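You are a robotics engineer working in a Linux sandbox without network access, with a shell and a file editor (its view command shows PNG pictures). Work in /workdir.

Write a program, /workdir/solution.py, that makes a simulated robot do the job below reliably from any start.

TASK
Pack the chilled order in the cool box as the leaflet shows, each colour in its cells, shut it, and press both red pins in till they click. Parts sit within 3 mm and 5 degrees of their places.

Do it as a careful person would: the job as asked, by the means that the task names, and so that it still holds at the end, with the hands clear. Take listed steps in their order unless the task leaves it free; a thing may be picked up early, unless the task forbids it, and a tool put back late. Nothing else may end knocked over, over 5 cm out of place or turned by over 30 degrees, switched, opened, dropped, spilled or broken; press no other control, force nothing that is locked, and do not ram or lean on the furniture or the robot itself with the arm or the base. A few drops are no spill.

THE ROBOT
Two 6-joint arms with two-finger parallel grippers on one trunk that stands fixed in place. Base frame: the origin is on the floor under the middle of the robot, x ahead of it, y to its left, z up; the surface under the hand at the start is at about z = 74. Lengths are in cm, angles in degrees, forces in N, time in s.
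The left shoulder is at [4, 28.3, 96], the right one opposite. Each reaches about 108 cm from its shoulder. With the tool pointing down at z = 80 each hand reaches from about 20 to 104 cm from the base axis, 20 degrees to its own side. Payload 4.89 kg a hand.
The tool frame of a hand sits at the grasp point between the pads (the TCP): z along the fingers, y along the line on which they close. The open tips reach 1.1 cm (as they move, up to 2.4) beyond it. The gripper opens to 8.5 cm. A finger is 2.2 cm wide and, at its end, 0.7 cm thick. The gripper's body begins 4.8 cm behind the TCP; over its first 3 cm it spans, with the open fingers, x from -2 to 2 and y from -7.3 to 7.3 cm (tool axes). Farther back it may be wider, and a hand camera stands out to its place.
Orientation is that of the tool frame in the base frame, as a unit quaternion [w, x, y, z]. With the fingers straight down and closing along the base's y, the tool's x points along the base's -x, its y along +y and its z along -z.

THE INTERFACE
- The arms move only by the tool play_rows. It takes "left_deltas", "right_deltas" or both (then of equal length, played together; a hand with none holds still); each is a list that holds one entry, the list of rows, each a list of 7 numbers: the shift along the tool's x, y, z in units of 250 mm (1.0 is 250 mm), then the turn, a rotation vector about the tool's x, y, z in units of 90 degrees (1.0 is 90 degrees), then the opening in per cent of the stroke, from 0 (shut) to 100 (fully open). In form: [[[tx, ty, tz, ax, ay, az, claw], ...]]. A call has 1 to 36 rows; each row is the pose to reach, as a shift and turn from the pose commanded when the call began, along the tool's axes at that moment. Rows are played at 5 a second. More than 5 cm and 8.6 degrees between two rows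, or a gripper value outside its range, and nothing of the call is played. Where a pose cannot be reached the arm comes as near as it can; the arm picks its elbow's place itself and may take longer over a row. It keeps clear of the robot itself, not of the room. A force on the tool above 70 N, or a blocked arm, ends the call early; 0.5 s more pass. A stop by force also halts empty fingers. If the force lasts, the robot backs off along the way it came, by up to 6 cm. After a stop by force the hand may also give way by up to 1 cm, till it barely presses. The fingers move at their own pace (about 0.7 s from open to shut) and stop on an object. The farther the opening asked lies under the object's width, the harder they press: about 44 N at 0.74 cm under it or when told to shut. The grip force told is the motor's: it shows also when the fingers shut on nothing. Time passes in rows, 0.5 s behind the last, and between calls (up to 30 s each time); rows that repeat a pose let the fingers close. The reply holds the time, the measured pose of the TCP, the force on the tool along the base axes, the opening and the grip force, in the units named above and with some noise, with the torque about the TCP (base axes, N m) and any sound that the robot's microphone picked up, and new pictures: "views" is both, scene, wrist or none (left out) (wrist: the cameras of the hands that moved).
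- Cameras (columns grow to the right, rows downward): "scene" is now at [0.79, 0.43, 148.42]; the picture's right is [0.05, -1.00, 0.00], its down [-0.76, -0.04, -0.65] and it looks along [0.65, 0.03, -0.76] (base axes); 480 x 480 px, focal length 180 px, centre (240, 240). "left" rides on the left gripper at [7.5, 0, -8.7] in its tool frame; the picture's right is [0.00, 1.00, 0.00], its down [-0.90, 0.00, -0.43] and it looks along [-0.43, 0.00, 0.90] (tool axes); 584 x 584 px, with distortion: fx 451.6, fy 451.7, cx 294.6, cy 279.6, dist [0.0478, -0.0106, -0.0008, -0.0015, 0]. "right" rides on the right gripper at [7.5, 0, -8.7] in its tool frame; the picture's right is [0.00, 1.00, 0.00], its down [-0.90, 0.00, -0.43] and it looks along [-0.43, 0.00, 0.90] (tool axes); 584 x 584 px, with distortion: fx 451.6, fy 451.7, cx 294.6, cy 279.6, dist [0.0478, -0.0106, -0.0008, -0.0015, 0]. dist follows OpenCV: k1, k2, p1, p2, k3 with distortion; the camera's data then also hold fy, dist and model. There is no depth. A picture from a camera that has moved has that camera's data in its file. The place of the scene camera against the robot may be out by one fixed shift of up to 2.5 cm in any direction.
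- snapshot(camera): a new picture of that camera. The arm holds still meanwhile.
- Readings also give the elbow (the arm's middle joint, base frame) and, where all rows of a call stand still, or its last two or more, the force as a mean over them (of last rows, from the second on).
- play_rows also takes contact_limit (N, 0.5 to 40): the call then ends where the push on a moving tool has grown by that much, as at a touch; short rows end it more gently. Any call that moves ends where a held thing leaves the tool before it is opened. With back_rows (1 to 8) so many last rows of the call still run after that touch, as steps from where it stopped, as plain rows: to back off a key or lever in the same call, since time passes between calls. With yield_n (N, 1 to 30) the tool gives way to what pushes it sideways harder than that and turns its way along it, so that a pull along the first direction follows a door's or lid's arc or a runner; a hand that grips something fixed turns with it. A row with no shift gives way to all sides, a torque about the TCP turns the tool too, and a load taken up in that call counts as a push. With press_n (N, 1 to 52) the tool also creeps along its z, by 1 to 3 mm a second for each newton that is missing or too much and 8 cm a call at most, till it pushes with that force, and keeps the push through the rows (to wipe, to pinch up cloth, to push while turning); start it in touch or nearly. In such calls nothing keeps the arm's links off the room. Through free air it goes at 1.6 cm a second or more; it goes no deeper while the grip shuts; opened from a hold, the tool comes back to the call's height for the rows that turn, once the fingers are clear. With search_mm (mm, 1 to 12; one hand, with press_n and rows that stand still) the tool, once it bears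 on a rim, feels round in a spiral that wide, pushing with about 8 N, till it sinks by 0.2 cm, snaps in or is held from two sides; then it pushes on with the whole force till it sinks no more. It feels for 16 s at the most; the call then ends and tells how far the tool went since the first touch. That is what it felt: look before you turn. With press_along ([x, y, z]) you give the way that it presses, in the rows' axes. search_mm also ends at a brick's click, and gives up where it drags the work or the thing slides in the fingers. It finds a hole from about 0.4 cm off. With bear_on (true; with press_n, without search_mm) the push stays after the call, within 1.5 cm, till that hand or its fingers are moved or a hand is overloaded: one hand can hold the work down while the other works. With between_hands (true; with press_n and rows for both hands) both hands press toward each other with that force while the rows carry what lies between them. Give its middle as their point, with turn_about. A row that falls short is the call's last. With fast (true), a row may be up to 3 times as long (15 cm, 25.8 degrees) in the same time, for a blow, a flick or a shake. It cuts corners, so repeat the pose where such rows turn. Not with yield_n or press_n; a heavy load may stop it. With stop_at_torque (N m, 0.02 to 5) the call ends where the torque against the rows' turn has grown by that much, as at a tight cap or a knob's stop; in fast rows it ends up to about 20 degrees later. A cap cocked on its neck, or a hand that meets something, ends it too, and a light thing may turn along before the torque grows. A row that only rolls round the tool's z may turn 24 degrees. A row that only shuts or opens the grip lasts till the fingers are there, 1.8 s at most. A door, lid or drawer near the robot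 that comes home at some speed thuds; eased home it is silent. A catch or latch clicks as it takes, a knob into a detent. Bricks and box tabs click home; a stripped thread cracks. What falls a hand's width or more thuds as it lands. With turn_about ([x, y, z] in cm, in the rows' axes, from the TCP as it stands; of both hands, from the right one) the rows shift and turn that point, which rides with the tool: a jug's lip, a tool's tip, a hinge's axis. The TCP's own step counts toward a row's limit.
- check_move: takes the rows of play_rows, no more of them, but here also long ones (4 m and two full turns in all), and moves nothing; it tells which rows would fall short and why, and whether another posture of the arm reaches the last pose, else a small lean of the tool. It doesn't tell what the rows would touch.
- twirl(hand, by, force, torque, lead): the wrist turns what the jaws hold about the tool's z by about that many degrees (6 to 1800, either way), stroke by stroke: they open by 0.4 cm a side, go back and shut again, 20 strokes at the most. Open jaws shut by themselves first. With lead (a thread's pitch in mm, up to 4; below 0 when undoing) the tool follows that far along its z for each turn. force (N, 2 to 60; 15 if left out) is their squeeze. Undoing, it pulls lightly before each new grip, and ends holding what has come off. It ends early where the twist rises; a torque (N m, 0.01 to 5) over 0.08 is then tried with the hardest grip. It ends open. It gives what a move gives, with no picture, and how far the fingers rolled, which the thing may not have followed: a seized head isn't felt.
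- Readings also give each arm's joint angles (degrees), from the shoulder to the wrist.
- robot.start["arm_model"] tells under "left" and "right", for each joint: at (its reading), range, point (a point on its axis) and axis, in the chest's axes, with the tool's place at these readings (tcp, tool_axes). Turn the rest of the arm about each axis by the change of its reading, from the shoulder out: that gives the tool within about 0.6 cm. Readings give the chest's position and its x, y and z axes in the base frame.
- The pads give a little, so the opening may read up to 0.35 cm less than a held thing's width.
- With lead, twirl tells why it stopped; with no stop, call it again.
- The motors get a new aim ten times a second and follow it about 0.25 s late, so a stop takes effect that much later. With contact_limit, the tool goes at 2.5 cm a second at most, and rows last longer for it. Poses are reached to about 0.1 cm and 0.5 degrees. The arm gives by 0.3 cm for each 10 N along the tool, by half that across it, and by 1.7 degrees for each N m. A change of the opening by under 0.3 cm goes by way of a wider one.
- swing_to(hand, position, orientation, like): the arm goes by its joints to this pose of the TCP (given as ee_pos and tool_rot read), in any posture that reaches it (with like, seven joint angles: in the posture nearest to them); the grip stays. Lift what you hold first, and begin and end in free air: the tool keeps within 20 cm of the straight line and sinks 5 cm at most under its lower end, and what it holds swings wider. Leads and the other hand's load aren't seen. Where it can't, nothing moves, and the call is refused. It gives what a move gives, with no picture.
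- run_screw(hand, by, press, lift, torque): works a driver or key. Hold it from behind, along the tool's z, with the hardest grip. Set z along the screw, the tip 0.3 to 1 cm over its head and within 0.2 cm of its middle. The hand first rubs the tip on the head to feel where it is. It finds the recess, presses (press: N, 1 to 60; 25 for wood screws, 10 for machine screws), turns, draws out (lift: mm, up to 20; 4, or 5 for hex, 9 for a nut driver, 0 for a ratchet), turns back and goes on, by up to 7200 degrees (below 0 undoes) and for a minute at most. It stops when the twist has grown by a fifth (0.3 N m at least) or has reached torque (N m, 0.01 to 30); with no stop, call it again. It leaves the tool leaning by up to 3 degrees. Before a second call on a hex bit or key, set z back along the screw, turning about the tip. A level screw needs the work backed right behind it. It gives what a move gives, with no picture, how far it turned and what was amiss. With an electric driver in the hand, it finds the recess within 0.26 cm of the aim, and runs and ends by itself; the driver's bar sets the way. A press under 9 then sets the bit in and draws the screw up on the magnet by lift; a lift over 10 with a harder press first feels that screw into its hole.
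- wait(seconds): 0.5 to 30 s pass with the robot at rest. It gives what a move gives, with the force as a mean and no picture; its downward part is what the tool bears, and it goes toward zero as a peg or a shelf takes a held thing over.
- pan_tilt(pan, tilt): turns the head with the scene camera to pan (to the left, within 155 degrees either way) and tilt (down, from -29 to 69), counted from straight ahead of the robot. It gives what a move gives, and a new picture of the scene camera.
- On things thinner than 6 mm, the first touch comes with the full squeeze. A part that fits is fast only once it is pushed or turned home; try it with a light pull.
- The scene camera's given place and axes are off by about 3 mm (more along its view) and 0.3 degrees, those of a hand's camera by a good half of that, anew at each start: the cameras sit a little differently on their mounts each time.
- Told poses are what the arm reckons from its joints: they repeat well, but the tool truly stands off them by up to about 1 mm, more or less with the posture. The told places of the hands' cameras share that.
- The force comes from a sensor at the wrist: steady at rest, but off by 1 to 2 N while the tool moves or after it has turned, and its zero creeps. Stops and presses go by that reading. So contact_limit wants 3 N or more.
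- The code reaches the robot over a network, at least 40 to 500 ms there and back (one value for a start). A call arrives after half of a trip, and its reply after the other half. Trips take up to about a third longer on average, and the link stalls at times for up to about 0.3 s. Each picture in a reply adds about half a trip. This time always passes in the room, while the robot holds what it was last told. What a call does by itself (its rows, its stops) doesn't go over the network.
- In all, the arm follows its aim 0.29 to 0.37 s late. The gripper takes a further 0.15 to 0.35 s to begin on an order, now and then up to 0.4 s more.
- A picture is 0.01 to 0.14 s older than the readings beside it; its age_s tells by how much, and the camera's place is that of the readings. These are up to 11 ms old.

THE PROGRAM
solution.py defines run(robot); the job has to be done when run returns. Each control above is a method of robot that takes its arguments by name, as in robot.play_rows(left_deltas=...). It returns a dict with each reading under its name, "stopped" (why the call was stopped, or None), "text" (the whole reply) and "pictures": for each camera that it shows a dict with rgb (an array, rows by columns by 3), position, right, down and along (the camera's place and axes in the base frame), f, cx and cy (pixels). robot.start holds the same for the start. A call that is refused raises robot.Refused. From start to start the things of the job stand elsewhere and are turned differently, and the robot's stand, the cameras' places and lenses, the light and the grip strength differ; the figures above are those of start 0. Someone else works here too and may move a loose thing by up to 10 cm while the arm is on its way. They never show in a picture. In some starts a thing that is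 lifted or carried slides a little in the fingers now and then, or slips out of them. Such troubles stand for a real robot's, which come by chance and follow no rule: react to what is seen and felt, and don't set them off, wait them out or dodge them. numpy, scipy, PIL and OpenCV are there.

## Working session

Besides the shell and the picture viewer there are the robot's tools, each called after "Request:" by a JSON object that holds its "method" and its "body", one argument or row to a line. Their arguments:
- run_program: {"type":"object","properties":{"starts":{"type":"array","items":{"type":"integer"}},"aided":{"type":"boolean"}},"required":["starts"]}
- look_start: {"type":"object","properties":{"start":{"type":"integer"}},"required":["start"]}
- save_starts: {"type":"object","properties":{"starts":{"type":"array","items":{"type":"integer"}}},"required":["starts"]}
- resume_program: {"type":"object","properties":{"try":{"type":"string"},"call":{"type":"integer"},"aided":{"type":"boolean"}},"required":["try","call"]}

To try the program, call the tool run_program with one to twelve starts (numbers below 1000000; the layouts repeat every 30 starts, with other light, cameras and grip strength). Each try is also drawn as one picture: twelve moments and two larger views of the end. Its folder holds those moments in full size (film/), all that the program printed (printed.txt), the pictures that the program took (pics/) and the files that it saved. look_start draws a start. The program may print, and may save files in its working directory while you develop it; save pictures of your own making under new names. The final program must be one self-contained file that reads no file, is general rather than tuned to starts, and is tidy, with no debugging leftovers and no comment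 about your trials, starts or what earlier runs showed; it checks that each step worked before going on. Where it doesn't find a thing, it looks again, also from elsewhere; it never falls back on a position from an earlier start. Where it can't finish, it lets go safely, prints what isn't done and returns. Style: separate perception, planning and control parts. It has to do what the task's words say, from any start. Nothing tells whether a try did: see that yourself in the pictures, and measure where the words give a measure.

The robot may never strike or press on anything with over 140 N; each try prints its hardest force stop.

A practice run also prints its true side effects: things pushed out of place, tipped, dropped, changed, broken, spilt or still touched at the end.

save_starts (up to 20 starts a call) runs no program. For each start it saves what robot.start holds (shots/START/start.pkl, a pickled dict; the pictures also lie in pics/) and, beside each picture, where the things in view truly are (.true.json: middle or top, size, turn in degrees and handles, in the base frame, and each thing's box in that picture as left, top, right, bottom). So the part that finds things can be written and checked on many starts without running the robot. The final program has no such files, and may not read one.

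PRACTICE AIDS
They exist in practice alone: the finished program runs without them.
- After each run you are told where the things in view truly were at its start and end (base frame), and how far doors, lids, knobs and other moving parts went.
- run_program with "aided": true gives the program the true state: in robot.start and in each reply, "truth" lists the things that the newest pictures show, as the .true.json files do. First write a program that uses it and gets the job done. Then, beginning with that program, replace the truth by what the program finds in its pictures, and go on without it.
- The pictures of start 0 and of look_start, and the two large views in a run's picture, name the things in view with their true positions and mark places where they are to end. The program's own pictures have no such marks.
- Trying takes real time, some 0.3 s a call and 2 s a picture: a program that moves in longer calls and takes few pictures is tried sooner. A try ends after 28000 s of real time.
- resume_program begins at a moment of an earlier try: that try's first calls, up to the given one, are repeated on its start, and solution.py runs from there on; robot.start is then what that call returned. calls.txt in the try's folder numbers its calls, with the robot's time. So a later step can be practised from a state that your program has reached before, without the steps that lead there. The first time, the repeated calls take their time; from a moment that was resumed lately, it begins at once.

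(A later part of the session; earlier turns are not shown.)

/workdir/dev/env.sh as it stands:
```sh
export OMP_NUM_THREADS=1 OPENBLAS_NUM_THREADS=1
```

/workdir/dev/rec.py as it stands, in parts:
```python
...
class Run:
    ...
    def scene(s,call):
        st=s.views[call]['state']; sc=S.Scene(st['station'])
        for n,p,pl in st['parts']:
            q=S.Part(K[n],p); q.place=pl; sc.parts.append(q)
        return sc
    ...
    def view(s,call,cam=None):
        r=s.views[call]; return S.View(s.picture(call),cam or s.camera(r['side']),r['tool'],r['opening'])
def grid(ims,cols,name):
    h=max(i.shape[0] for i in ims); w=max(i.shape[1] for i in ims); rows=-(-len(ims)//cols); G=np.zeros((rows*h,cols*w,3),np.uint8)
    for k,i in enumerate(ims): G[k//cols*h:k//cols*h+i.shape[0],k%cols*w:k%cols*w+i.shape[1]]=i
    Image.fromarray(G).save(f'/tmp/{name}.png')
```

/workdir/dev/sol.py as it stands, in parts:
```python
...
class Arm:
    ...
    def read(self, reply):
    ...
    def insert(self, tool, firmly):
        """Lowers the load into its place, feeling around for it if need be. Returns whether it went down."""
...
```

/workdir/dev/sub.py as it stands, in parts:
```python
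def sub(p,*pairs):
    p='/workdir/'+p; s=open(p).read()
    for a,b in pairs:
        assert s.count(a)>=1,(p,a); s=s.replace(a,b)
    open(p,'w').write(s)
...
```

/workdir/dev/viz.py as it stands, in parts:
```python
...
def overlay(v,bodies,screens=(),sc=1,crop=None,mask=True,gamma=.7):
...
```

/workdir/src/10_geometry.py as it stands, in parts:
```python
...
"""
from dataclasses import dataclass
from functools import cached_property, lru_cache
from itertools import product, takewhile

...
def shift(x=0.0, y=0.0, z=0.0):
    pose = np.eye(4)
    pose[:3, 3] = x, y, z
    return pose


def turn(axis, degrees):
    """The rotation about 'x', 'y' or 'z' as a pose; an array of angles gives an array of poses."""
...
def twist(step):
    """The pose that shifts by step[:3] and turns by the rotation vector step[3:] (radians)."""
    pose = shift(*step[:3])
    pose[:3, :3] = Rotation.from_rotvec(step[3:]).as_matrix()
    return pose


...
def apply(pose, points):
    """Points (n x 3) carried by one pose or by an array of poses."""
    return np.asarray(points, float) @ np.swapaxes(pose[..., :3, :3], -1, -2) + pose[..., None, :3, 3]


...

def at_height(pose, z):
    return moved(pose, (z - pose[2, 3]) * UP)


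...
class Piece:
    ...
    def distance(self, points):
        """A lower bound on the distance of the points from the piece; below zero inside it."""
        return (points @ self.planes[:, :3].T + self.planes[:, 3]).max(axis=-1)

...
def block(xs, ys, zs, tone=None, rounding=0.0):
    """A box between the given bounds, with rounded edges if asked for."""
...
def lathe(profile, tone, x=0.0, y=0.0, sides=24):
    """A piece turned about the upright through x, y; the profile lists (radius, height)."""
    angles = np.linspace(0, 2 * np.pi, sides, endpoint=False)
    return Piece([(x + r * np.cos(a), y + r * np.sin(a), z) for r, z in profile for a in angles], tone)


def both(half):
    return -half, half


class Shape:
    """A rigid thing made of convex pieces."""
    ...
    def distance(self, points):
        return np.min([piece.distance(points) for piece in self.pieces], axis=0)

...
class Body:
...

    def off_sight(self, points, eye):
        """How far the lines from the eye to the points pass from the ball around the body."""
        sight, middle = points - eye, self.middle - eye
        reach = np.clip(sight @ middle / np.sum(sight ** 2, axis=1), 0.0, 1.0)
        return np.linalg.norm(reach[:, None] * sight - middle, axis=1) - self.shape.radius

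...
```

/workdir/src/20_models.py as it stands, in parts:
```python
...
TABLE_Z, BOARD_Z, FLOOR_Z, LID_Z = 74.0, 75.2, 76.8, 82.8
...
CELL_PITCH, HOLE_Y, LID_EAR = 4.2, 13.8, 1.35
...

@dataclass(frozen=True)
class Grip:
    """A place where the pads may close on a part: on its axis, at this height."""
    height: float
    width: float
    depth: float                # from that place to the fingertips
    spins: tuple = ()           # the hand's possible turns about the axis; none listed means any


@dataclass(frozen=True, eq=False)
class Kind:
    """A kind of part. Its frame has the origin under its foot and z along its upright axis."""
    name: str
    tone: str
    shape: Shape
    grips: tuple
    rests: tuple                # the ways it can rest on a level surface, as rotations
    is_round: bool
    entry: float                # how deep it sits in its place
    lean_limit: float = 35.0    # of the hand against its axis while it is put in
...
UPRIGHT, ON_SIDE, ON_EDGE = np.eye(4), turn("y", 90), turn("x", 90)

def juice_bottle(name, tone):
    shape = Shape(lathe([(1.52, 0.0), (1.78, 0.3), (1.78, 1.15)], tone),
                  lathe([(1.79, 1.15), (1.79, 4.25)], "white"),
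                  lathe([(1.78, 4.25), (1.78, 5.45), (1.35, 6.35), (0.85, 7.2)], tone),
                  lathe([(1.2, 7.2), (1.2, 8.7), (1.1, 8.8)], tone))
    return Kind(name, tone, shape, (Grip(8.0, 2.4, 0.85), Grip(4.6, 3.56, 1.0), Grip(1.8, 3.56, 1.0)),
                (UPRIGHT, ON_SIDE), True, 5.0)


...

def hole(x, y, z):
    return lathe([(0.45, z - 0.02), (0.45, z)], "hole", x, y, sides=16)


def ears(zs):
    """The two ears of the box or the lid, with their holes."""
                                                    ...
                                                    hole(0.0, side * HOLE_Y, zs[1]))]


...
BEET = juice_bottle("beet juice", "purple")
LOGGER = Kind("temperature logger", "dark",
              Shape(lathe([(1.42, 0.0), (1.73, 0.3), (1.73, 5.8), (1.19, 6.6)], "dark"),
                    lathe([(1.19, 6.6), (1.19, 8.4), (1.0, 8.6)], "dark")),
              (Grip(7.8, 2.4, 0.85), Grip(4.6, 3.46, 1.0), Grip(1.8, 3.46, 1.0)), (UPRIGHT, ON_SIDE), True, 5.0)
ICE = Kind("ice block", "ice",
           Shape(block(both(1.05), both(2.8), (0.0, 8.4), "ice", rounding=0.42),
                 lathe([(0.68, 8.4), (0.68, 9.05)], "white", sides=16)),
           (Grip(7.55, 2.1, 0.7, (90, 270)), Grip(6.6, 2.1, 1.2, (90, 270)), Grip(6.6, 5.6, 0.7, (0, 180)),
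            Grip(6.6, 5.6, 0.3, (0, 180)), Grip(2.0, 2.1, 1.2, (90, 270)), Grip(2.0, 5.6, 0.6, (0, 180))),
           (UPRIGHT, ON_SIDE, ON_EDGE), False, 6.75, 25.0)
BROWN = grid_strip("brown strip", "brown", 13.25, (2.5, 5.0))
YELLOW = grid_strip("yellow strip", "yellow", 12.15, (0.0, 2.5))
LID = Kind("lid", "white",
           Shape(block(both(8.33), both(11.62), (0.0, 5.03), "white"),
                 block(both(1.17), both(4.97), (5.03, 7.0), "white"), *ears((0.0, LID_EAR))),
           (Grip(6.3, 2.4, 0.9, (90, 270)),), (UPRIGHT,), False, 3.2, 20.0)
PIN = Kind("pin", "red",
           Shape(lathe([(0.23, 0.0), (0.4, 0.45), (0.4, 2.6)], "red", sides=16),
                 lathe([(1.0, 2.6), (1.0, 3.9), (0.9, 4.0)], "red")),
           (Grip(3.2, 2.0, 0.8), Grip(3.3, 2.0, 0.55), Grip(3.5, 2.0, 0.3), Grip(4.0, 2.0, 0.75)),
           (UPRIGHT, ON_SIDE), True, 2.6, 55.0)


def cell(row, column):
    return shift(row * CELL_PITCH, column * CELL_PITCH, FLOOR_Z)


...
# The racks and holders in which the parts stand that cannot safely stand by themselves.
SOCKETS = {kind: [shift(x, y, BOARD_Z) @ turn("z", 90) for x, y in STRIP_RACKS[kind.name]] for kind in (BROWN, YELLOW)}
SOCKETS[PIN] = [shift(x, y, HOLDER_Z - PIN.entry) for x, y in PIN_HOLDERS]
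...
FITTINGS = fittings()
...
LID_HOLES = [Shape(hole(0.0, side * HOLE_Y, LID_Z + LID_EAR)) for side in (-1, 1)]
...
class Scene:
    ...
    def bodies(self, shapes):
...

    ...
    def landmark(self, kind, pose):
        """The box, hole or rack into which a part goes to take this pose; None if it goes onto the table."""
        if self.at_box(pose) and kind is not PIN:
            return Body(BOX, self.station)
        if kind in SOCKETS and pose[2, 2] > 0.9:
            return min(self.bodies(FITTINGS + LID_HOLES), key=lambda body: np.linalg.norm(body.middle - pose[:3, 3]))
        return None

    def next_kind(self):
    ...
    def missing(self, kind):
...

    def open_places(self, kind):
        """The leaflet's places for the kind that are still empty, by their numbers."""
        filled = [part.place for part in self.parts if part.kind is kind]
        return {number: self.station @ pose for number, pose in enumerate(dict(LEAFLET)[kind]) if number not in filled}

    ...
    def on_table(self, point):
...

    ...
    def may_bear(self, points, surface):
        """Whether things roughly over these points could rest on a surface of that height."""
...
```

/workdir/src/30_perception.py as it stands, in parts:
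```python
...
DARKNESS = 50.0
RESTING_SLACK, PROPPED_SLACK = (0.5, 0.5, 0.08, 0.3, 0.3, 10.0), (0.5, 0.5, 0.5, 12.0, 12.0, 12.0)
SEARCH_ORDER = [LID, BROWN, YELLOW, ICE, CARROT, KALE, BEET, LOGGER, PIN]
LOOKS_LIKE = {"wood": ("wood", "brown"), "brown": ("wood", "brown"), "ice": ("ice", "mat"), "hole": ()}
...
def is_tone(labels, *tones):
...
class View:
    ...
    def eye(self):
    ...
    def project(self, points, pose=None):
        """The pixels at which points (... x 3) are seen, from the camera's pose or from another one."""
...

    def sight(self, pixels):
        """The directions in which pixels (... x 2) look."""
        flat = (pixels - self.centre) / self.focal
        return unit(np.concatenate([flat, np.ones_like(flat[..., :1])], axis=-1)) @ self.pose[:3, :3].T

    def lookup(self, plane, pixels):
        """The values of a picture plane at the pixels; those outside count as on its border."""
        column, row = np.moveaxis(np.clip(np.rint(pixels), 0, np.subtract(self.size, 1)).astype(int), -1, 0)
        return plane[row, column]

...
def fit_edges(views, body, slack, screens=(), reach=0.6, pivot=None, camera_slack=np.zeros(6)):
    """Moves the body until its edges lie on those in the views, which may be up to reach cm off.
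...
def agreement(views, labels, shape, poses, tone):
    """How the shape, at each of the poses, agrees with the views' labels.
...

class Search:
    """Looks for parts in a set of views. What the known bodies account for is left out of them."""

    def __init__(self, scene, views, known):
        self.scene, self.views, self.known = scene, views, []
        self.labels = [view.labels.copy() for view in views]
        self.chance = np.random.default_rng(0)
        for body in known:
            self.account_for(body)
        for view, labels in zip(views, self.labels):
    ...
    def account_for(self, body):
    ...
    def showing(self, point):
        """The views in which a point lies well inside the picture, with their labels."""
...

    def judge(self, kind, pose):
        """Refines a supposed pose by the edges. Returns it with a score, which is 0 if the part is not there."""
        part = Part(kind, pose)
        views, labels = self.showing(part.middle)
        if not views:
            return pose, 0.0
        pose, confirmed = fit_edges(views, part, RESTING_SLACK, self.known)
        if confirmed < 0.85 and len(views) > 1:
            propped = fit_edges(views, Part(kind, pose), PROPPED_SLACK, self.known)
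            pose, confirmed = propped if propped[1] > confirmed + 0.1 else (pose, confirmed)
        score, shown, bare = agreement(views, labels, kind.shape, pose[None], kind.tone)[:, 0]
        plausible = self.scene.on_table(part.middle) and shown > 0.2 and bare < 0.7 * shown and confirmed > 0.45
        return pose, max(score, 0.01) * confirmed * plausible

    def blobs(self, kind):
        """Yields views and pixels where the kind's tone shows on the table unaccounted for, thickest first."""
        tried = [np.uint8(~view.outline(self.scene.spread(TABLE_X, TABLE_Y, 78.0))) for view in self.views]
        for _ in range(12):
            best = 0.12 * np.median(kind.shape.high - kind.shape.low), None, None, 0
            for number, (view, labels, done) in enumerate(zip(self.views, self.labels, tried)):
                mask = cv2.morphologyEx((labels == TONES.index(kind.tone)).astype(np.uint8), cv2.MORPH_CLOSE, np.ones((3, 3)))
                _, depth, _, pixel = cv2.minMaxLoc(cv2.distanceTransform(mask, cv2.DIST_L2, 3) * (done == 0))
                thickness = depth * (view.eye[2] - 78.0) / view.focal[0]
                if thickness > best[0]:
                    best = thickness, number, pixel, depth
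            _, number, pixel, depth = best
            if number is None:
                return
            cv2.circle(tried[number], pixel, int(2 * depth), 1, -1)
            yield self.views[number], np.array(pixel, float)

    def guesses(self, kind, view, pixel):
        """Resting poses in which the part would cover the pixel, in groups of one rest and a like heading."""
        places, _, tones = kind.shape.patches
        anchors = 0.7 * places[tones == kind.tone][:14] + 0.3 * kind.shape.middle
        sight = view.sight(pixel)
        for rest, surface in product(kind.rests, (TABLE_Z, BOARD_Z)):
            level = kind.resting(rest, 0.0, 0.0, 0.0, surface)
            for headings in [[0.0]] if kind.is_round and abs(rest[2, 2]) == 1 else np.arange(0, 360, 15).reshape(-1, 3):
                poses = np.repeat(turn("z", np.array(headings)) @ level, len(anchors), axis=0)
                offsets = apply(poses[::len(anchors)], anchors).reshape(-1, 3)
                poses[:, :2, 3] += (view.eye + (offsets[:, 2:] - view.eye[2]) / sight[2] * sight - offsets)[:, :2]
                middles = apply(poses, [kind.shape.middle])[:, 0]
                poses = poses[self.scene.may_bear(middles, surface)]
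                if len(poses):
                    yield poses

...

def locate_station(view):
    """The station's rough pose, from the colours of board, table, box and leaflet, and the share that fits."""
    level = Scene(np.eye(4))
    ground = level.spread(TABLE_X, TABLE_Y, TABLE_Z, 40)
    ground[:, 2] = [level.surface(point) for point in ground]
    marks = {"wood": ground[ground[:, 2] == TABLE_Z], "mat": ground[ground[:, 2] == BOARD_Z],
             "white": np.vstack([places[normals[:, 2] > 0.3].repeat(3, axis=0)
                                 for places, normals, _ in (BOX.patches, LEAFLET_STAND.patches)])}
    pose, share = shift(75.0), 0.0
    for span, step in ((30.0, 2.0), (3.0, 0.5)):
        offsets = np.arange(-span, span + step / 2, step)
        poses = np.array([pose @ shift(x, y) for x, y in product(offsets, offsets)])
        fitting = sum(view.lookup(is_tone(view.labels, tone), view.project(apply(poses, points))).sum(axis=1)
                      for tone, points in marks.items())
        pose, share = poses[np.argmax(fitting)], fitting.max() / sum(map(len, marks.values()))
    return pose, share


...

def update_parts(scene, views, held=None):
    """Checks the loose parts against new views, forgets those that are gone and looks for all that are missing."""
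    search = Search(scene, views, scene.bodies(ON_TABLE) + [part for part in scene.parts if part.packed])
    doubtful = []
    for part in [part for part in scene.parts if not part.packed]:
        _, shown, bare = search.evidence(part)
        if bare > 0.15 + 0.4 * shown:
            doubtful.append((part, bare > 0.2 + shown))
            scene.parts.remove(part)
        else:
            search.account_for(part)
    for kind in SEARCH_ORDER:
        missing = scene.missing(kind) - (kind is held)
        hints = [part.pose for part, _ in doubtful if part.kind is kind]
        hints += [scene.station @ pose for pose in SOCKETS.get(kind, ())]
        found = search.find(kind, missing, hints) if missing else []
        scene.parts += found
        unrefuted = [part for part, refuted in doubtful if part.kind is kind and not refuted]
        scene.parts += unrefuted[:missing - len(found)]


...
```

```bash
cd /workdir/runs && grep -E "^\[[0-9]+ [0-9]+\] +(A|B) " 011_start3/log.txt | cut -c1-100 | paste - - | sed 's/  */ /g'; grep -E "contact_limit': (11|3)|press_n" 011_start3/log.txt | sed -E "s/\{'contact_limit': ([0-9]+).0\}/c\1/; s/\{'press_n[^}]*\}/SEARCH/; s/stopped in row [0-9]+ \(left hand\)://; s/; the commanded.*one//; s/ +/ /g" | cut -c1-200 | tail -24
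```

```text
[14 130] A [ 0.5 -2.2 -0.2] [0.05, 0.06, 0.0]	[15 135] B [ 0.3 -0.6 -0.4] [0.09, 0.04, 0.01]
[23 159] A [-0.2 -3.5 0.8] [-0.13, 0.08, 0.04]	[24 164] B [-0.7 -2.6 1.8] [-0.1, -0.16, 0.06]
[32 188] A [0.2 0.4 0.1] [-0.05, 0.03, 0.0]	[33 193] B [-0.2 4.9 6.2] [-0.16, 0.14, 0.02]
[41 217] A [ 0.5 -1.4 0.9] [-0.09, 0.01, -0.02]	[42 222] B [0.8 0.5 0.5] [-0.02, 0.03, -0.04]
[50 245] A [-0.1 -1.6 -0.4] [-0.09, -0.03, -0.02]	[51 250] B [ 0.4 -0.5 0.1] [0.06, 0.02, -0.03]
[59 274] A [-0.2 -1.2 0.3] [0.03, -0.01, 0.02]	[60 279] B [0.2 0.9 1.6] [0.0, -0.03, -0.12]
[68 303] A [-0.5 -1.9 1.1] [-0.04, -0.04, 0.03]	[69 308] B [ 0.7 -2.2 1.7] [-0.01, -0.01, 0.08]
[77 332] A [ 0.3 -0.2 0.1] [0.01, 0.02, 0.03]	[78 337] B [0.4 0.8 0.3] [0.02, 0.0, 0.03]
[86 361] A [-0.1 -2.7 0.2] [-0.01, 0.08, 0.02]	[87 366] B [ 0.9 -1.4 1.1] [0.06, 0.04, 0.04]
[95 390] A [ 1.3 -2.3 0.4] [-0.02, -0.06, -0.06]	[96 395] B [1.2 1.3 0.7] [0.13, -0.05, -0.14]
[105 424] . l 23 c11 [82.22 12.06 82.37] F [-0.4 0. 0.2] M [ 0.01 -0.08 0. ] w 0.29 21.8 TOUCH
[112 442] . l 18 c3 [82.21 12.11 87.11] F [-0.2 -0.2 0.7] M [-0.01 -0.05 -0.03] w 0.29 21.5 TOUCH
[113 452] . l 3 SEARCH [82.29 12.13 82.38] F [-0.5 -0.2 0.5] M [ 0.03 -0.07 0.01] w 0.29 22.4 it sank and bears again, or is held from two sides the left tool went since the first touch: [0.1, -0.03, 
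[114 454] . l 5 c11 [82.31 12.13 82.38] F [ 0.1 -0.5 0.9] M [0.05 0.03 0.01] w 0.29 22.3 TOUCH
[121 472] . l 18 c3 [82.22 11.99 87.09] F [-0.6 0.7 0.5] M [-0.03 -0.1 -0.01] w 0.29 21.9 TOUCH
[122 481] . l 3 SEARCH [82.22 12.07 82.37] F [-0.1 -0.6 0.4] M [0.11 0.01 0. ] w 0.29 22.1 it sank and bears again, or is held from two sides the left tool went since the first touch: [-0.01, 0.07, -4
[123 483] . l 5 c11 [82.24 12.07 82.36] F [-0.3 0.2 0.9] M [-0.04 0.01 0.01] w 0.29 22.3 TOUCH
[130 500] . l 18 c3 [82.16 12.09 86.71] F [-0.4 -0.2 -0.3] M [ 0.01 -0.09 -0.01] w 0.29 22.1 
[131 506] . l 22 c11 [82.15 12.06 82.38] F [ 0.1 -0.5 1.5] M [ 0.16 0.02 -0.01] w 0.29 22.1 TOUCH
[138 523] . l 18 c3 [82.28 12.11 87.1 ] F [0.1 0.5 0.6] M [-0.04 0.08 -0.02] w 0.29 22.3 TOUCH
[139 531] . l 3 SEARCH [82.33 12.1 82.36] F [0.2 0.2 0.6] M [-0.03 0.01 0.01] w 0.29 21.5 it sank and bears again, or is held from two sides the left tool went since the first touch: [0.04, 0.02, -4.7
[140 533] . l 5 c11 [82.34 12.1 82.36] F [-0.1 -0.2 1.2] M [0.01 0.02 0. ] w 0.29 21.9 TOUCH
[147 551] . l 18 c3 [82.24 12.03 86.71] F [ 0.1 -0.7 -0.1] M [ 0.11 -0.02 -0.01] w 0.29 21.8 
[148 556] . l 22 c11 [82.25 12.01 82.34] F [-0.1 -0.1 1.1] M [-0.03 0.01 -0.01] w 0.29 21.8 TOUCH
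[155 572] . l 18 c3 [82.08 12.14 87.73] F [0.3 0.4 0.5] M [-0.14 0.05 0.01] w 0.29 22.1 TOUCH
[156 582] . l 3 SEARCH [82.26 12.08 83. ] F [0.1 0.2 2.3] M [-0.08 0.02 0. ] w 0.29 21.6 the left tool went since the first touch: [0.14, -0.09, -4.68]
[157 584] . l 8 c11 [82.24 12.12 82.69] F [ 0.1 -0.1 1.5] M [-0.11 0.02 -0.01] w 0.29 22.2 TOUCH
[164 600] . l 18 c3 [82.3 11.98 87.49] F [-0.7 -0.4 -0.2] M [ 0.09 -0.1 -0.01] w 0.29 22.5 TOUCH
[165 611] . l 3 SEARCH [82.14 11.98 82.66] F [-0.2 0.1 0.3] M [ 0.03 -0.01 -0.02] w 0.29 21.8 it sank and bears again, or is held from two sides the left tool went since the first touch: [-0.12, -0.03
[166 613] . l 6 c11 [82.16 11.97 82.66] F [-0.4 0.5 1. ] M [-0.04 0.1 -0.04] w 0.29 21.9 TOUCH
[173 628] . l 18 c3 [82.28 12.23 87.5 ] F [-0.5 -0.3 0.9] M [ 0.05 -0.02 0. ] w 0.29 21.9 TOUCH
[174 638] . l 3 SEARCH [82.25 11.98 84.1 ] F [-0.2 0. 0.3] M [-0.01 -0.03 0.05] w 0.29 21.6 the left tool went since the first touch: [-0.03, -0.23, -3.38]
[175 641] . l 12 c11 [82.29 12.04 82.63] F [0. 0.4 1.3] M [-0.06 0.02 0.08] w 0.32 22.2 TOUCH
[182 659] . l 18 c3 [82.16 12.02 86.92] F [ 0.6 -0.3 0. ] M [ 0.05 0.04 -0.01] w 0.29 21.9 
```

```bash
cd /workdir/runs && for r in 009_start0 009_start2 010_start6 010_start7 010_start8 010_start9; do echo == $r; grep -B3 -A3 -E "TROUBLE (pick|place) .*(slipped|left the tool|not where|moved)" $r/log.txt | grep -vE "measure_part|recover|^--" | sed -E "s/ F \[.*M \[[^]]*\]//; s/\{'stopped.*//; s/ +/ /g" | cut -c1-230 | head -24; done; grep -h -A4 "\] press" 010_start6/log.txt 010_start8/log.txt| cut -c1-220
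```

```text
== 009_start0
[138 408] . r 8 {'contact_limit': 5.0} [ 93.7 -29.08 76.57] w 6.93 0.0 
[140 413] . r 13 {} [ 93.82 -29.1 84.87] w 0.0 31.1 stopped in row 10 (right hand): the held thing left the tool; the commanded pose is now the measured one
[140 413] TROUBLE pick the right arm stopped: stopped in row 10 (right hand): the held thing left the tool; the commanded pose is now the measured one
[145 423] update 3 views 0.3s missing [] gone [] new [('ice block', array([ 17.4 , -40.84, 75.04]), 90)]
[145 423] pick ice block right at[ 17.4 -40.84 75.04] tilt90 grip3 slant7/8 -> None [-33.31 -10.96 75.06]
[192 570] . l 8 {'contact_limit': 5.0} [44.18 2.62 76.56] w 3.73 0.1 
[194 574] . l 12 {} [44.13 2.65 84.62] w 0.0 31.3 stopped in row 10 (left hand): the held thing left the tool; the commanded pose is now the measured one
[194 574] TROUBLE pick the left arm stopped: stopped in row 10 (left hand): the held thing left the tool; the commanded pose is now the measured one
[199 587] update 3 views 0.4s missing [] gone [] new [('temperature logger', array([-30.61, -15.59, 75.71]), 90)]
[199 587] pick temperature logger left at[-30.61 -15.59 75.71] tilt90 grip0 slant60/30 -> 0 [ 0. 0. 76.8]
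[213 636] . r 8 {'contact_limit': 5.0} [72. -8.72 84.79] w 3.73 0.0 
[215 641] . r 11 {} [72.05 -8.8 92. ] w 0.0 33.0 stopped in row 9 (right hand): the held thing left the tool; the commanded pose is now the measured one
[215 641] TROUBLE pick the right arm stopped: stopped in row 9 (right hand): the held thing left the tool; the commanded pose is now the measured one
[219 649] update 3 views 0.2s missing [] gone [] new [('kale juice', array([ -2.37, -20.68, 79.62]), 0)]
[219 649] pick kale juice left at[ -2.37 -20.68 79.62] tilt0 grip0 slant0/0 -> 1 [-4.2 0. 76.8]
[334 996] . l 12 {} [ 71.28 -29.42 90.17] w 1.25 1.9 heard: thud
[334 996] place w1.25
[335 997] . l 27 {} [ 71.37 -29.12 90.17] w 0.0 35.9 stopped in row 2 (left hand): the held thing left the tool; the commanded pose is now the measured one
[335 997] TROUBLE place the left arm stopped: stopped in row 2 (left hand): the held thing left the tool; the commanded pose is now the measured one
[339 1005] update 3 views 0.2s missing [] gone [] new [('pin', array([ -3.61, -53.61, 74.82]), 80)]
[339 1005] pick pin right at[ -3.61 -53.61 74.82] tilt80 grip2 slant13/23 -> None [ -6.21 -26.38 76.21]
== 009_start2
[29 109] . r 11 {} [50.23 5.6 91.66] w 0.0 30.3 heard: thud
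[29 109] place w0.00
[30 110] . r 7 {} [50.23 5.61 91.7 ] w 0.0 30.4 stopped in row 1 (right hand): the held thing left the tool; the commanded pose is now the measured one
[30 110] TROUBLE place the right arm stopped: stopped in row 1 (right hand): the held thing left the tool; the commanded pose is now the measured one
[34 120] update 3 views 0.2s missing [] gone [] new [('brown strip', array([-18.98, 8.4 , 77.65]), 0)]
[34 120] pick brown strip right at[-18.98 8.4 77.65] tilt0 grip0 slant0/0 -> 1 [-2.1 -0. 76.8]
[117 372] . r 8 {'contact_limit': 5.0} [ 83.78 -29.24 83.38] w 3.41 0.0 
[119 376] . r 12 {} [ 83.72 -29.26 90.33] w 0.0 29.5 stopped in row 9 (right hand): the held thing left the tool; the commanded pose is now the measured one
[119 376] TROUBLE pick the right arm stopped: stopped in row 9 (right hand): the held thing left the tool; the commanded pose is now the measured one
[123 386] update 3 views 0.4s missing [] gone [] new [('ice block', array([ 9.44, -27.12, 78.03]), 90)]
[123 386] pick ice block right at[-31.34 -11.07 75.02] tilt90 grip3 slant15/75 -> None [-30.12 4.66 73.99]
== 010_start6
[137 488] pick ice block left at[-30.12 1.55 75.05] tilt90 grip3 slant30/60 -> None [-39.7 -29.48 74. ]
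[140 502] TROUBLE pick the ice block is not where it was
[144 513] update 3 views 0.4s missing [] gone [('ice block', array([-30.22, 1.51, 75.05]))] new [('ice block', array([-32.66, 7.01, 75.04]), 90)]
[144 513] pick ice block left at[-32.66 7.01 75.04] tilt90 grip3 slant30/60 -> None [-39.7 -29.48 74. ]
== 010_start7
[38 121] . r 8 {'contact_limit': 5.0} [55.29 20.48 80.73] w 1.59 0.0 
[40 125] . r 11 {} [55.29 20.49 86.89] w 0.0 30.7 stopped in row 8 (right hand): the held thing left the tool; the commanded pose is now the measured one
[40 125] TROUBLE pick the brown strip slipped out of the fingers
[44 133] update 3 views 0.2s missing [] gone [] new [('brown strip', array([-13.95, 8.5 , 77.7 ]), 0)]
[44 133] pick brown strip right at[-13.95 8.5 77.7 ] tilt0 grip0 slant0/0 -> 0 [ 2.1 0. 76.8]
[61 180] . l 11 {} [50.28 4.02 91.87] w 0.21 1.5 heard: thud
[61 180] place w0.21
[62 181] . l 14 {} [51.28 4.36 91.88] w 0.0 26.8 stopped in row 3 (left hand): the held thing left the tool; the commanded pose is now the measured one
[62 181] TROUBLE place the yellow strip slipped out of the fingers
[65 188] update 3 views 0.3s missing [] gone [] new [('yellow strip', array([-19.29, -7.35, 77.71]), 0)]
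[65 188] pick yellow strip left at[-19.29 -7.35 77.71] tilt0 grip0 slant0/0 -> 0 [ 0. 2.1 76.8]
[66 191] TROUBLE pick the yellow strip is not where it was
[69 198] update 3 views 0.2s missing [] gone [] new []
[69 198] pick yellow strip left at[-19.29 -7.35 77.71] tilt0 grip0 slant0/0 -> 0 [ 0. 2.1 76.8]
[70 201] TROUBLE pick the yellow strip is not where it was
[73 208] update 3 views 0.1s missing [] gone [] new []
[73 208] pick yellow strip left at[-19.29 -7.35 77.71] tilt0 grip0 slant0/0 -> 0 [ 0. 2.1 76.8]
[74 211] TROUBLE pick the yellow strip is not where it was
[77 218] update 3 views 0.2s missing [] gone [] new []
[77 218] pick yellow strip left at[-19.29 -7.35 77.71] tilt0 grip0 slant0/0 -> 0 [ 0. 2.1 76.8]
[78 220] TROUBLE pick the yellow strip is not where it was
[81 228] update 3 views 0.2s missing [] gone [] new []
[81 228] pick yellow strip left at[-19.29 -7.35 77.71] tilt0 grip0 slant0/0 -> 0 [ 0. 2.1 76.8]
[82 231] TROUBLE pick the yellow strip is not where it was
== 010_start8
[161 547] . r 8 {'contact_limit': 5.0} [ 83.45 -41.82 77.23] w 3.64 0.0 
[163 553] . r 12 {} [ 83.39 -41.82 89.26] w 0.0 16.7 stopped in row 12 (right hand): the held thing left the tool; the commanded pose is now the measured one
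[163 553] TROUBLE pick the temperature logger slipped out of the fingers
[166 561] update 3 views 0.2s missing [] gone [] new [('temperature logger', array([ -1.23, -53.22, 75.75]), 90)]
[166 561] pick temperature logger right at[ -1.23 -53.22 75.75] tilt90 grip1 slant23/23 -> None [-34.22 -21.37 75.72]
== 010_start9
[161 509] . l 8 {'contact_limit': 5.0} [ 57.71 -20.73 84.63] w 3.72 0.0 
[163 514] . l 11 {} [ 57.73 -20.58 95.56] w 0.0 33.6 stopped in row 11 (left hand): the held thing left the tool; the commanded pose is now the measured one
[163 514] TROUBLE pick the temperature logger slipped out of the fingers
[166 521] update 3 views 0.2s missing [] gone [] new [('temperature logger', array([-21.51, -32.64, 79.31]), 0)]
[166 521] pick temperature logger left at[-21.51 -32.64 79.31] tilt0 grip0 slant0/0 -> 0 [ 0. 0. 76.8]
[292 1019] press [79.26 -6.75 82.55]
[296 1035]    . r 20 {'contact_limit': 38.0} [79.29 -6.69 87.98] F [-0.5 -1.4 14.4] M [0.02 0.02 0.01] w 0.0 34.2  heard: snap
[298 1038] press [79.36 20.85 82.55]
[302 1054]    . l 20 {'contact_limit': 38.0} [79.42 20.83 87.94] F [-3.9  1.4 15.7] M [-0.07  0.05  0.01] w 0.0 33.8  heard: snap
[305 1061] END
--
[303 1021] press [84.28 25.82 82.56]
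[307 1037] {'stopped': None, 't': 1036.7, 'heard': 'snap'}
[307 1037]    . l 20 {'contact_limit': 38.0} [84.32 25.82 88.05] F [-3.9  0.9 16. ] M [-0.03  0.07 -0.04] w 0.0 10.6  heard: snap
[309 1040] press [84.24 -1.78 82.56]
[313 1056]    . r 20 {'contact_limit': 38.0} [84.29 -1.83 87.96] F [ 0.7 -0.7 14.5] M [0.04 0.02 0.  ] w 0.0 11.2  heard: snap
[316 1064] END
```

```bash
cd /workdir/dev && . ./env.sh && cat > t_x.py <<'E'
from rec import *
R=Run('010_start7'); ims=[]
for c in (63,64,65):
    v=R.view(c); sc=R.scene(66); b=[p for p in sc.parts if p.kind is S.YELLOW]
    ims.append(overlay(v,b[::-1],[],sc=1.5,mask=False,crop=420))
grid(ims,3,'x')
print([t for t in R.truth[65] if 'yellow' in t['name']])
E
python3 t_x.py
```

```text
[{'name': 'yellow grid strip', 'centre': [55.4, 4.0, 77.7], 'size': [12.2, 0.3, 5.0], 'yaw': -90.0, 'tilt': 1, 'foot_top_z': [75.2, 80.2]}, {'name': 'yellow grid strip', 'centre': [52.7, 4.0, 76.5], 'size': [12.2, 0.3, 5.0], 'yaw': -90.0, 'tilt': 90, 'foot_top_z': [76.4, 76.7]}]
```

View /tmp/x.png

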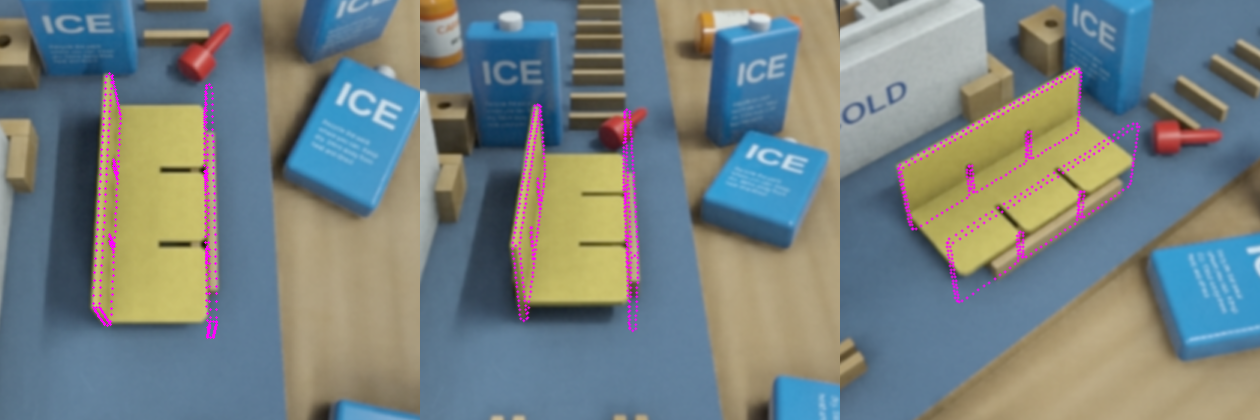

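```bash
cd /workdir && . dev/env.sh && cp -r src /workdir/tmp/src_010 && cat dev/sub.py && python3 - <<'E'
import sys,re; sys.path.insert(0,'dev'); from sub import *
sub('src/10_geometry.py',
('''from dataclasses import dataclass
''','''from contextlib import suppress
from dataclasses import dataclass
'''),
('''from itertools import product, takewhile''','''from itertools import cycle, product, takewhile'''),
('''    def off_sight(self, points, eye):''','''    def gap(self, other):
        """The gap between two bodies, counted up to 3 cm."""
        return min(a.distance(apply(b.pose, b.shape.skin)).min() for a, b in ((self, other), (other, self)))

    def off_sight(self, points, eye):'''),
('''    """The pose that shifts by step[:3] and turns by the rotation vector step[3:] (radians)."""
    pose = shift(*step[:3])
    pose[:3, :3] = Rotation.from_rotvec(step[3:]).as_matrix()
    return pose
''','''    """The pose that shifts by step[:3] and turns by the rotation vector step[3:] (radians); steps may be stacked."""
    pose = np.broadcast_to(np.eye(4), step.shape[:-1] + (4, 4)).copy()
    pose[..., :3, 3] = step[..., :3]
    pose[..., :3, :3] = Rotation.from_rotvec(step[..., 3:]).as_matrix()
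    return pose
'''),
('''def at_height(pose, z):''','''def about(point, motion):
    """The motion carried out about a point instead of the origin."""
    return shift(*point) @ motion @ shift(*-np.asarray(point))


def at_height(pose, z):'''))

s=open('src/20_models.py').read()
s=re.sub(r'Grip\((\d\.\d+), ',r'Grip(shift(z=\1), ',s); open('src/20_models.py','w').write(s)
cut('src/20_models.py','@dataclass(frozen=True)\nclass Grip','@dataclass(frozen=True, eq=False)\nclass Kind','''@dataclass(frozen=True, eq=False)
class Grip:
    """A place where the pads may close on a part. The hand may spin about its frame's z and lean against it."""
    frame: np.ndarray
    width: float
    depth: float                # from that place to the fingertips
    spins: tuple = ()           # none listed means any


''')
cut('src/20_models.py','def juice_bottle','def hole(','''def grips(width, *places, spins=()):
    """Grips on a part's upright axis, each given by its height and depth."""
    return tuple(Grip(shift(z=height), width, depth, spins) for height, depth in places)


def juice_bottle(name, tone):
    shape = Shape(lathe([(1.52, 0.0), (1.78, 0.3), (1.78, 1.15)], tone),
                  lathe([(1.79, 1.15), (1.79, 4.25)], "white"),
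                  lathe([(1.78, 4.25), (1.78, 5.45), (1.35, 6.35), (0.85, 7.2)], tone),
                  lathe([(1.2, 7.2), (1.2, 8.7), (1.1, 8.8)], tone))
    holds = grips(2.4, (8.0, 0.85)) + grips(3.56, (4.6, 1.0), (1.8, 1.0))
    return Kind(name, tone, shape, holds, (UPRIGHT, ON_SIDE), True, 5.0)


def grid_strip(name, tone, length, slots):
    """A strip along x, with two slots between the given heights. Lying flat, it is held by its edges at one end."""
    half, cut = length / 2, CELL_PITCH / 2
    web = (0.0, slots[0]) if slots[0] > 0 else (slots[1], 5.0)
    teeth = [(-half, -cut - 0.18), both(cut - 0.18), (cut + 0.18, half)]
    shape = Shape(block(both(half), both(0.15), web, tone), *[block(xs, both(0.15), slots, tone) for xs in teeth])
    by_edges = tuple(Grip(shift(x, 0.0, 2.5) @ ON_SIDE, 5.0, depth, (90, 270))
                     for depth in (0.6, 0.07) for x in both(half - 0.5))
    return Kind(name, tone, shape, grips(0.3, (4.1, 0.9), spins=(0, 180)) + by_edges, (UPRIGHT, ON_EDGE), False, 5.0, 20.0)


''')
cut('src/20_models.py','LOGGER = Kind','def cell(','''LOGGER = Kind("temperature logger", "dark",
              Shape(lathe([(1.42, 0.0), (1.73, 0.3), (1.73, 5.8), (1.19, 6.6)], "dark"),
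                    lathe([(1.19, 6.6), (1.19, 8.4), (1.0, 8.6)], "dark")),
              grips(2.4, (7.8, 0.85)) + grips(3.46, (4.6, 1.0), (1.8, 1.0)), (UPRIGHT, ON_SIDE), True, 5.0)
ICE = Kind("ice block", "ice",
           Shape(block(both(1.05), both(2.8), (0.0, 8.4), "ice", rounding=0.42),
                 lathe([(0.68, 8.4), (0.68, 9.05)], "white", sides=16)),
           grips(2.1, (7.55, 0.7), (6.6, 1.2), spins=(90, 270)) + grips(5.6, (6.6, 0.7), (6.6, 0.3), spins=(0, 180))
           + grips(2.1, (2.0, 1.2), spins=(90, 270)) + grips(5.6, (2.0, 0.6), spins=(0, 180)),
           (UPRIGHT, ON_SIDE, ON_EDGE), False, 6.75, 25.0)
BROWN = grid_strip("brown strip", "brown", 13.25, (2.5, 5.0))
YELLOW = grid_strip("yellow strip", "yellow", 12.15, (0.0, 2.5))
STRIPS = (BROWN, YELLOW)
LID = Kind("lid", "white",
           Shape(block(both(8.33), both(11.62), (0.0, 5.03), "white"),
                 block(both(1.17), both(4.97), (5.03, 7.0), "white"), *ears((0.0, LID_EAR))),
           grips(2.4, (6.3, 0.9), spins=(90, 270)), (UPRIGHT,), False, 3.2, 20.0)
PIN = Kind("pin", "red",
           Shape(lathe([(0.23, 0.0), (0.4, 0.45), (0.4, 2.6)], "red", sides=16),
                 lathe([(1.0, 2.6), (1.0, 3.9), (0.9, 4.0)], "red")),
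           grips(2.0, (3.2, 0.8), (3.3, 0.55), (3.5, 0.3), (4.0, 0.75)), (UPRIGHT, ON_SIDE), True, 2.6, 55.0)


''')
sub('src/20_models.py',
('for kind in (BROWN, YELLOW)}','for kind in STRIPS}'),
('''        if kind in SOCKETS and pose[2, 2] > 0.9:
            return min(self.bodies(FITTINGS + LID_HOLES), key=lambda body: np.linalg.norm(body.middle - pose[:3, 3]))
        return None
''','''        sockets = self.bodies(FITTINGS + LID_HOLES) if kind in SOCKETS else []
        return next((body for body in sockets if np.linalg.norm(body.middle - pose[:3, 3]) < 2.0), None)
'''),
('''    def open_places(self, kind):''','''    def loose(self, kind):
        return [part for part in self.parts if part.kind is kind and not part.packed]

    def open_places(self, kind):'''))

sub('src/30_perception.py',
('''RESTING_SLACK, PROPPED_SLACK = (0.5, 0.5, 0.08, 0.3, 0.3, 10.0), (0.5, 0.5, 0.5, 12.0, 12.0, 12.0)
''','''RESTING_SLACK, PROPPED_SLACK = (0.5, 0.5, 0.08, 0.3, 0.3, 10.0), (0.5, 0.5, 0.5, 10.0, 10.0, 10.0)
HALF_TURNS = [np.eye(4), turn("x", 180), turn("y", 180)]
'''),
('''class Search:
''','''@dataclass(frozen=True)
class Sighting:
    """A supposed pose of a part, with the share of its edges that show and a score, which is 0 if it is not there."""
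    pose: np.ndarray = None
    confirmed: float = 0.0
    score: float = 0.0


class Search:
'''))
cut('src/30_perception.py','    def judge(self','    def blobs(','''    def judge(self, kind, rivals, slack):
        """Refines supposed poses by the edges and returns the best sighting among them."""
        sightings = [Sighting()]
        for part in (Part(kind, pose) for pose in rivals):
            views, labels = self.showing(part.middle)
            if views:
                pose, confirmed = fit_edges(views, part, slack, self.known)
                score, shown, bare = agreement(views, labels, kind.shape, pose[None], kind.tone)[:, 0]
                if self.scene.on_table(part.middle) and shown > 0.2 and bare < 0.7 * shown and confirmed > 0.45:
                    sightings.append(Sighting(pose, confirmed, max(score, 0.01) * confirmed))
        return max(sightings, key=lambda sighting: sighting.score)

''')
cut('src/30_perception.py','    def guesses(self','def locate_station','''    def resting_guesses(self, kind, view, pixel):
        """Poses on the table or the board in which the part would cover the pixel, in groups of like ones."""
        places, _, tones = kind.shape.patches
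        anchors = 0.7 * places[tones == kind.tone][:14] + 0.3 * kind.shape.middle
        for rest, surface in product(kind.rests, (TABLE_Z, BOARD_Z)):
            level = kind.resting(rest, 0.0, 0.0, 0.0, surface)
            for headings in [[0.0]] if kind.is_round and abs(rest[2, 2]) == 1 else np.arange(0, 360, 15).reshape(-1, 3):
                poses = np.repeat(turn("z", np.array(headings)) @ level, len(anchors), axis=0)
                offsets = apply(poses[::len(anchors)], anchors).reshape(-1, 3)
                poses[:, :3, 3] += view.spot(pixel, offsets[:, 2]) - offsets
                poses = poses[self.scene.may_bear(apply(poses, [kind.shape.middle])[:, 0], surface)]
                if len(poses):
                    yield poses

    def propped_guesses(self, kind, view, pixel, count=12000):
        """Poses of any tilt and height in which the part would cover the pixel, in groups."""
        spots = view.spot(pixel, np.arange(TABLE_Z, 90.0, 0.2))
        odds = 8.0 ** sum(other.lookup(is_tone(labels, kind.tone), other.project(spots))
                          for other, labels in zip(*self.showing(spots[20])))
        places, _, tones = kind.shape.patches
        poses = twist(np.pad(Rotation.random(count, self.chance).as_rotvec(), ((0, 0), (3, 0))))
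        anchors = self.chance.choice(places[tones == kind.tone], (count, 1))
        poses[:, :3, 3] = self.chance.choice(spots, count, p=odds / odds.sum()) - apply(poses, anchors)[:, 0]
        return np.array_split(poses, 20)

    def climb(self, kind, poses, views, labels, slack):
        """The pose near the given ones that agrees best with the views, and its score."""
        stride = np.where(np.greater(slack, 0.4), np.repeat([kind.shape.radius / 7, np.radians(10)], 3), 0.0)
        for spread in np.linspace(1.0, 0.0, np.count_nonzero(stride) ** 2 // 3 + 1):
            scores = agreement(views, labels, kind.shape, poses, kind.tone)[0]
            best = poses[np.argmax(scores)]
            steps = self.chance.normal(size=(60, 6)) * stride * spread * np.arange(60).clip(0, 1)[:, None]
            poses = about(Part(kind, best).middle, twist(steps)) @ best
        return best, scores.max()

    def peaks(self, kind, groups, point, slack):
        """The rival poses that come out best from groups of guesses about a point."""
        views, labels = self.showing(point)
        groups = sorted(groups, key=lambda poses: -agreement(views, labels, kind.shape, poses, kind.tone)[0].max())
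        peaks = sorted((self.climb(kind, poses, views, labels, slack) for poses in groups[:6]), key=lambda peak: -peak[1])
        return [pose for pose, height in peaks if height > max(0.1, 0.75 * peaks[0][1])]

    def identify(self, kind, view, pixel):
        """The sighting that best explains a blob. A part is taken to rest on the level unless it clearly does not."""
        point = view.spot(pixel, 78.0)
        rivals = self.peaks(kind, self.resting_guesses(kind, view, pixel), point, RESTING_SLACK)
        resting = self.judge(kind, rivals, RESTING_SLACK)
        if resting.confirmed > 0.85 or len(self.showing(point)[0]) < 2:
            return resting
        rivals = rivals[:2] + self.peaks(kind, self.propped_guesses(kind, view, pixel), point, PROPPED_SLACK)[:3]
        flips = about(kind.shape.middle, np.array(HALF_TURNS))
        propped = self.judge(kind, [pose @ flip for pose in rivals for flip in flips], PROPPED_SLACK)
        return propped if propped.confirmed > max(0.65, resting.confirmed + 0.08) else resting

    def sightings(self, kind, hints):
        """Yields what is seen at the hinted poses, if beyond doubt, and then at each blob of the kind's tone."""
        for pose in hints:
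            sighting = self.judge(kind, [pose], RESTING_SLACK)
            if sighting.confirmed > 0.75:
                yield sighting
        for view, pixel in self.blobs(kind):
            yield self.identify(kind, view, pixel)

    def find(self, kind, count, hints=()):
        """Up to so many more parts of the kind; hints are poses worth trying first."""
        found = []
        for sighting in self.sightings(kind, hints):
            if sighting.score > 0:
                found.append(Part(kind, sighting.pose))
                self.account_for(found[-1])
                if len(found) == count:
                    break
        return found


''')
cut('src/30_perception.py','    def sight(self','    def lookup(','''    def spot(self, pixel, heights):
        """The points at the given heights that are seen at a pixel."""
        sight = self.pose[:3, :3] @ (*((pixel - self.centre) / self.focal), 1.0)
        return self.eye + np.multiply.outer((heights - self.eye[2]) / sight[2], sight)

''')
sub('src/30_perception.py',('def update_parts(scene, views, held=None):','def update_parts(scene, views):'),('missing = scene.missing(kind) - (kind is held)','missing = scene.missing(kind)'))
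E
grep -n "sight(" src/*.py dev/t_*.py; cat dev/t_find.py
```

```text
def sub(p,*pairs):
    p='/workdir/'+p; s=open(p).read()
    for a,b in pairs:
        assert s.count(a)>=1,(p,a); s=s.replace(a,b)
    open(p,'w').write(s)
def cut(p,start,end,new):
    p='/workdir/'+p; s=open(p).read(); i=s.index(start); j=s.index(end,i) if end else len(s)
    open(p,'w').write(s[:i]+new+s[j:])
src/10_geometry.py:234:    def off_sight(self, points, eye):
src/10_geometry.py:241:        return self.off_sight(other.middle[None], eye)[0] < other.shape.radius
src/10_geometry.py:245:        near = self.off_sight(points, eye) < 0
from viz import *; from data import *; import time
for n in [int(a) for a in sys.argv[1:]]:
    st,V,tr,sc=calibrated(n); t0=time.time()
    S.update_parts(sc,V); parts=sc.parts
    for k,_ in S.LEAFLET:
        if sc.missing(k): print(n,'MISSING',k.name)
    errs=[]
    for t in tr:
        k=kind_of(t); c=[p for p in parts if p.kind is k]
        if not c: continue
        p=min(c,key=lambda p:np.linalg.norm(p.middle-t['centre'])); e=p.middle-t['centre']; errs.append(e)
        if np.linalg.norm(e)>.3 or abs(p.tilt-t['tilt'])>3: print(n,'OFF',t['name'],t['centre'],t['tilt'],e,round(p.tilt))
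    print(n,'t%.0f'%(time.time()-t0),'mean',np.mean(errs,0),'sd',np.std(errs,0),'pins',[(round(p.tilt),round(p.middle[2],2)) for p in parts if p.kind is S.PIN and p.tilt>20])
    pickle.dump((sc.station,[(p.kind.name,p.pose) for p in parts]),open(f'/workdir/dev/layout{n}.pkl','wb'))
```

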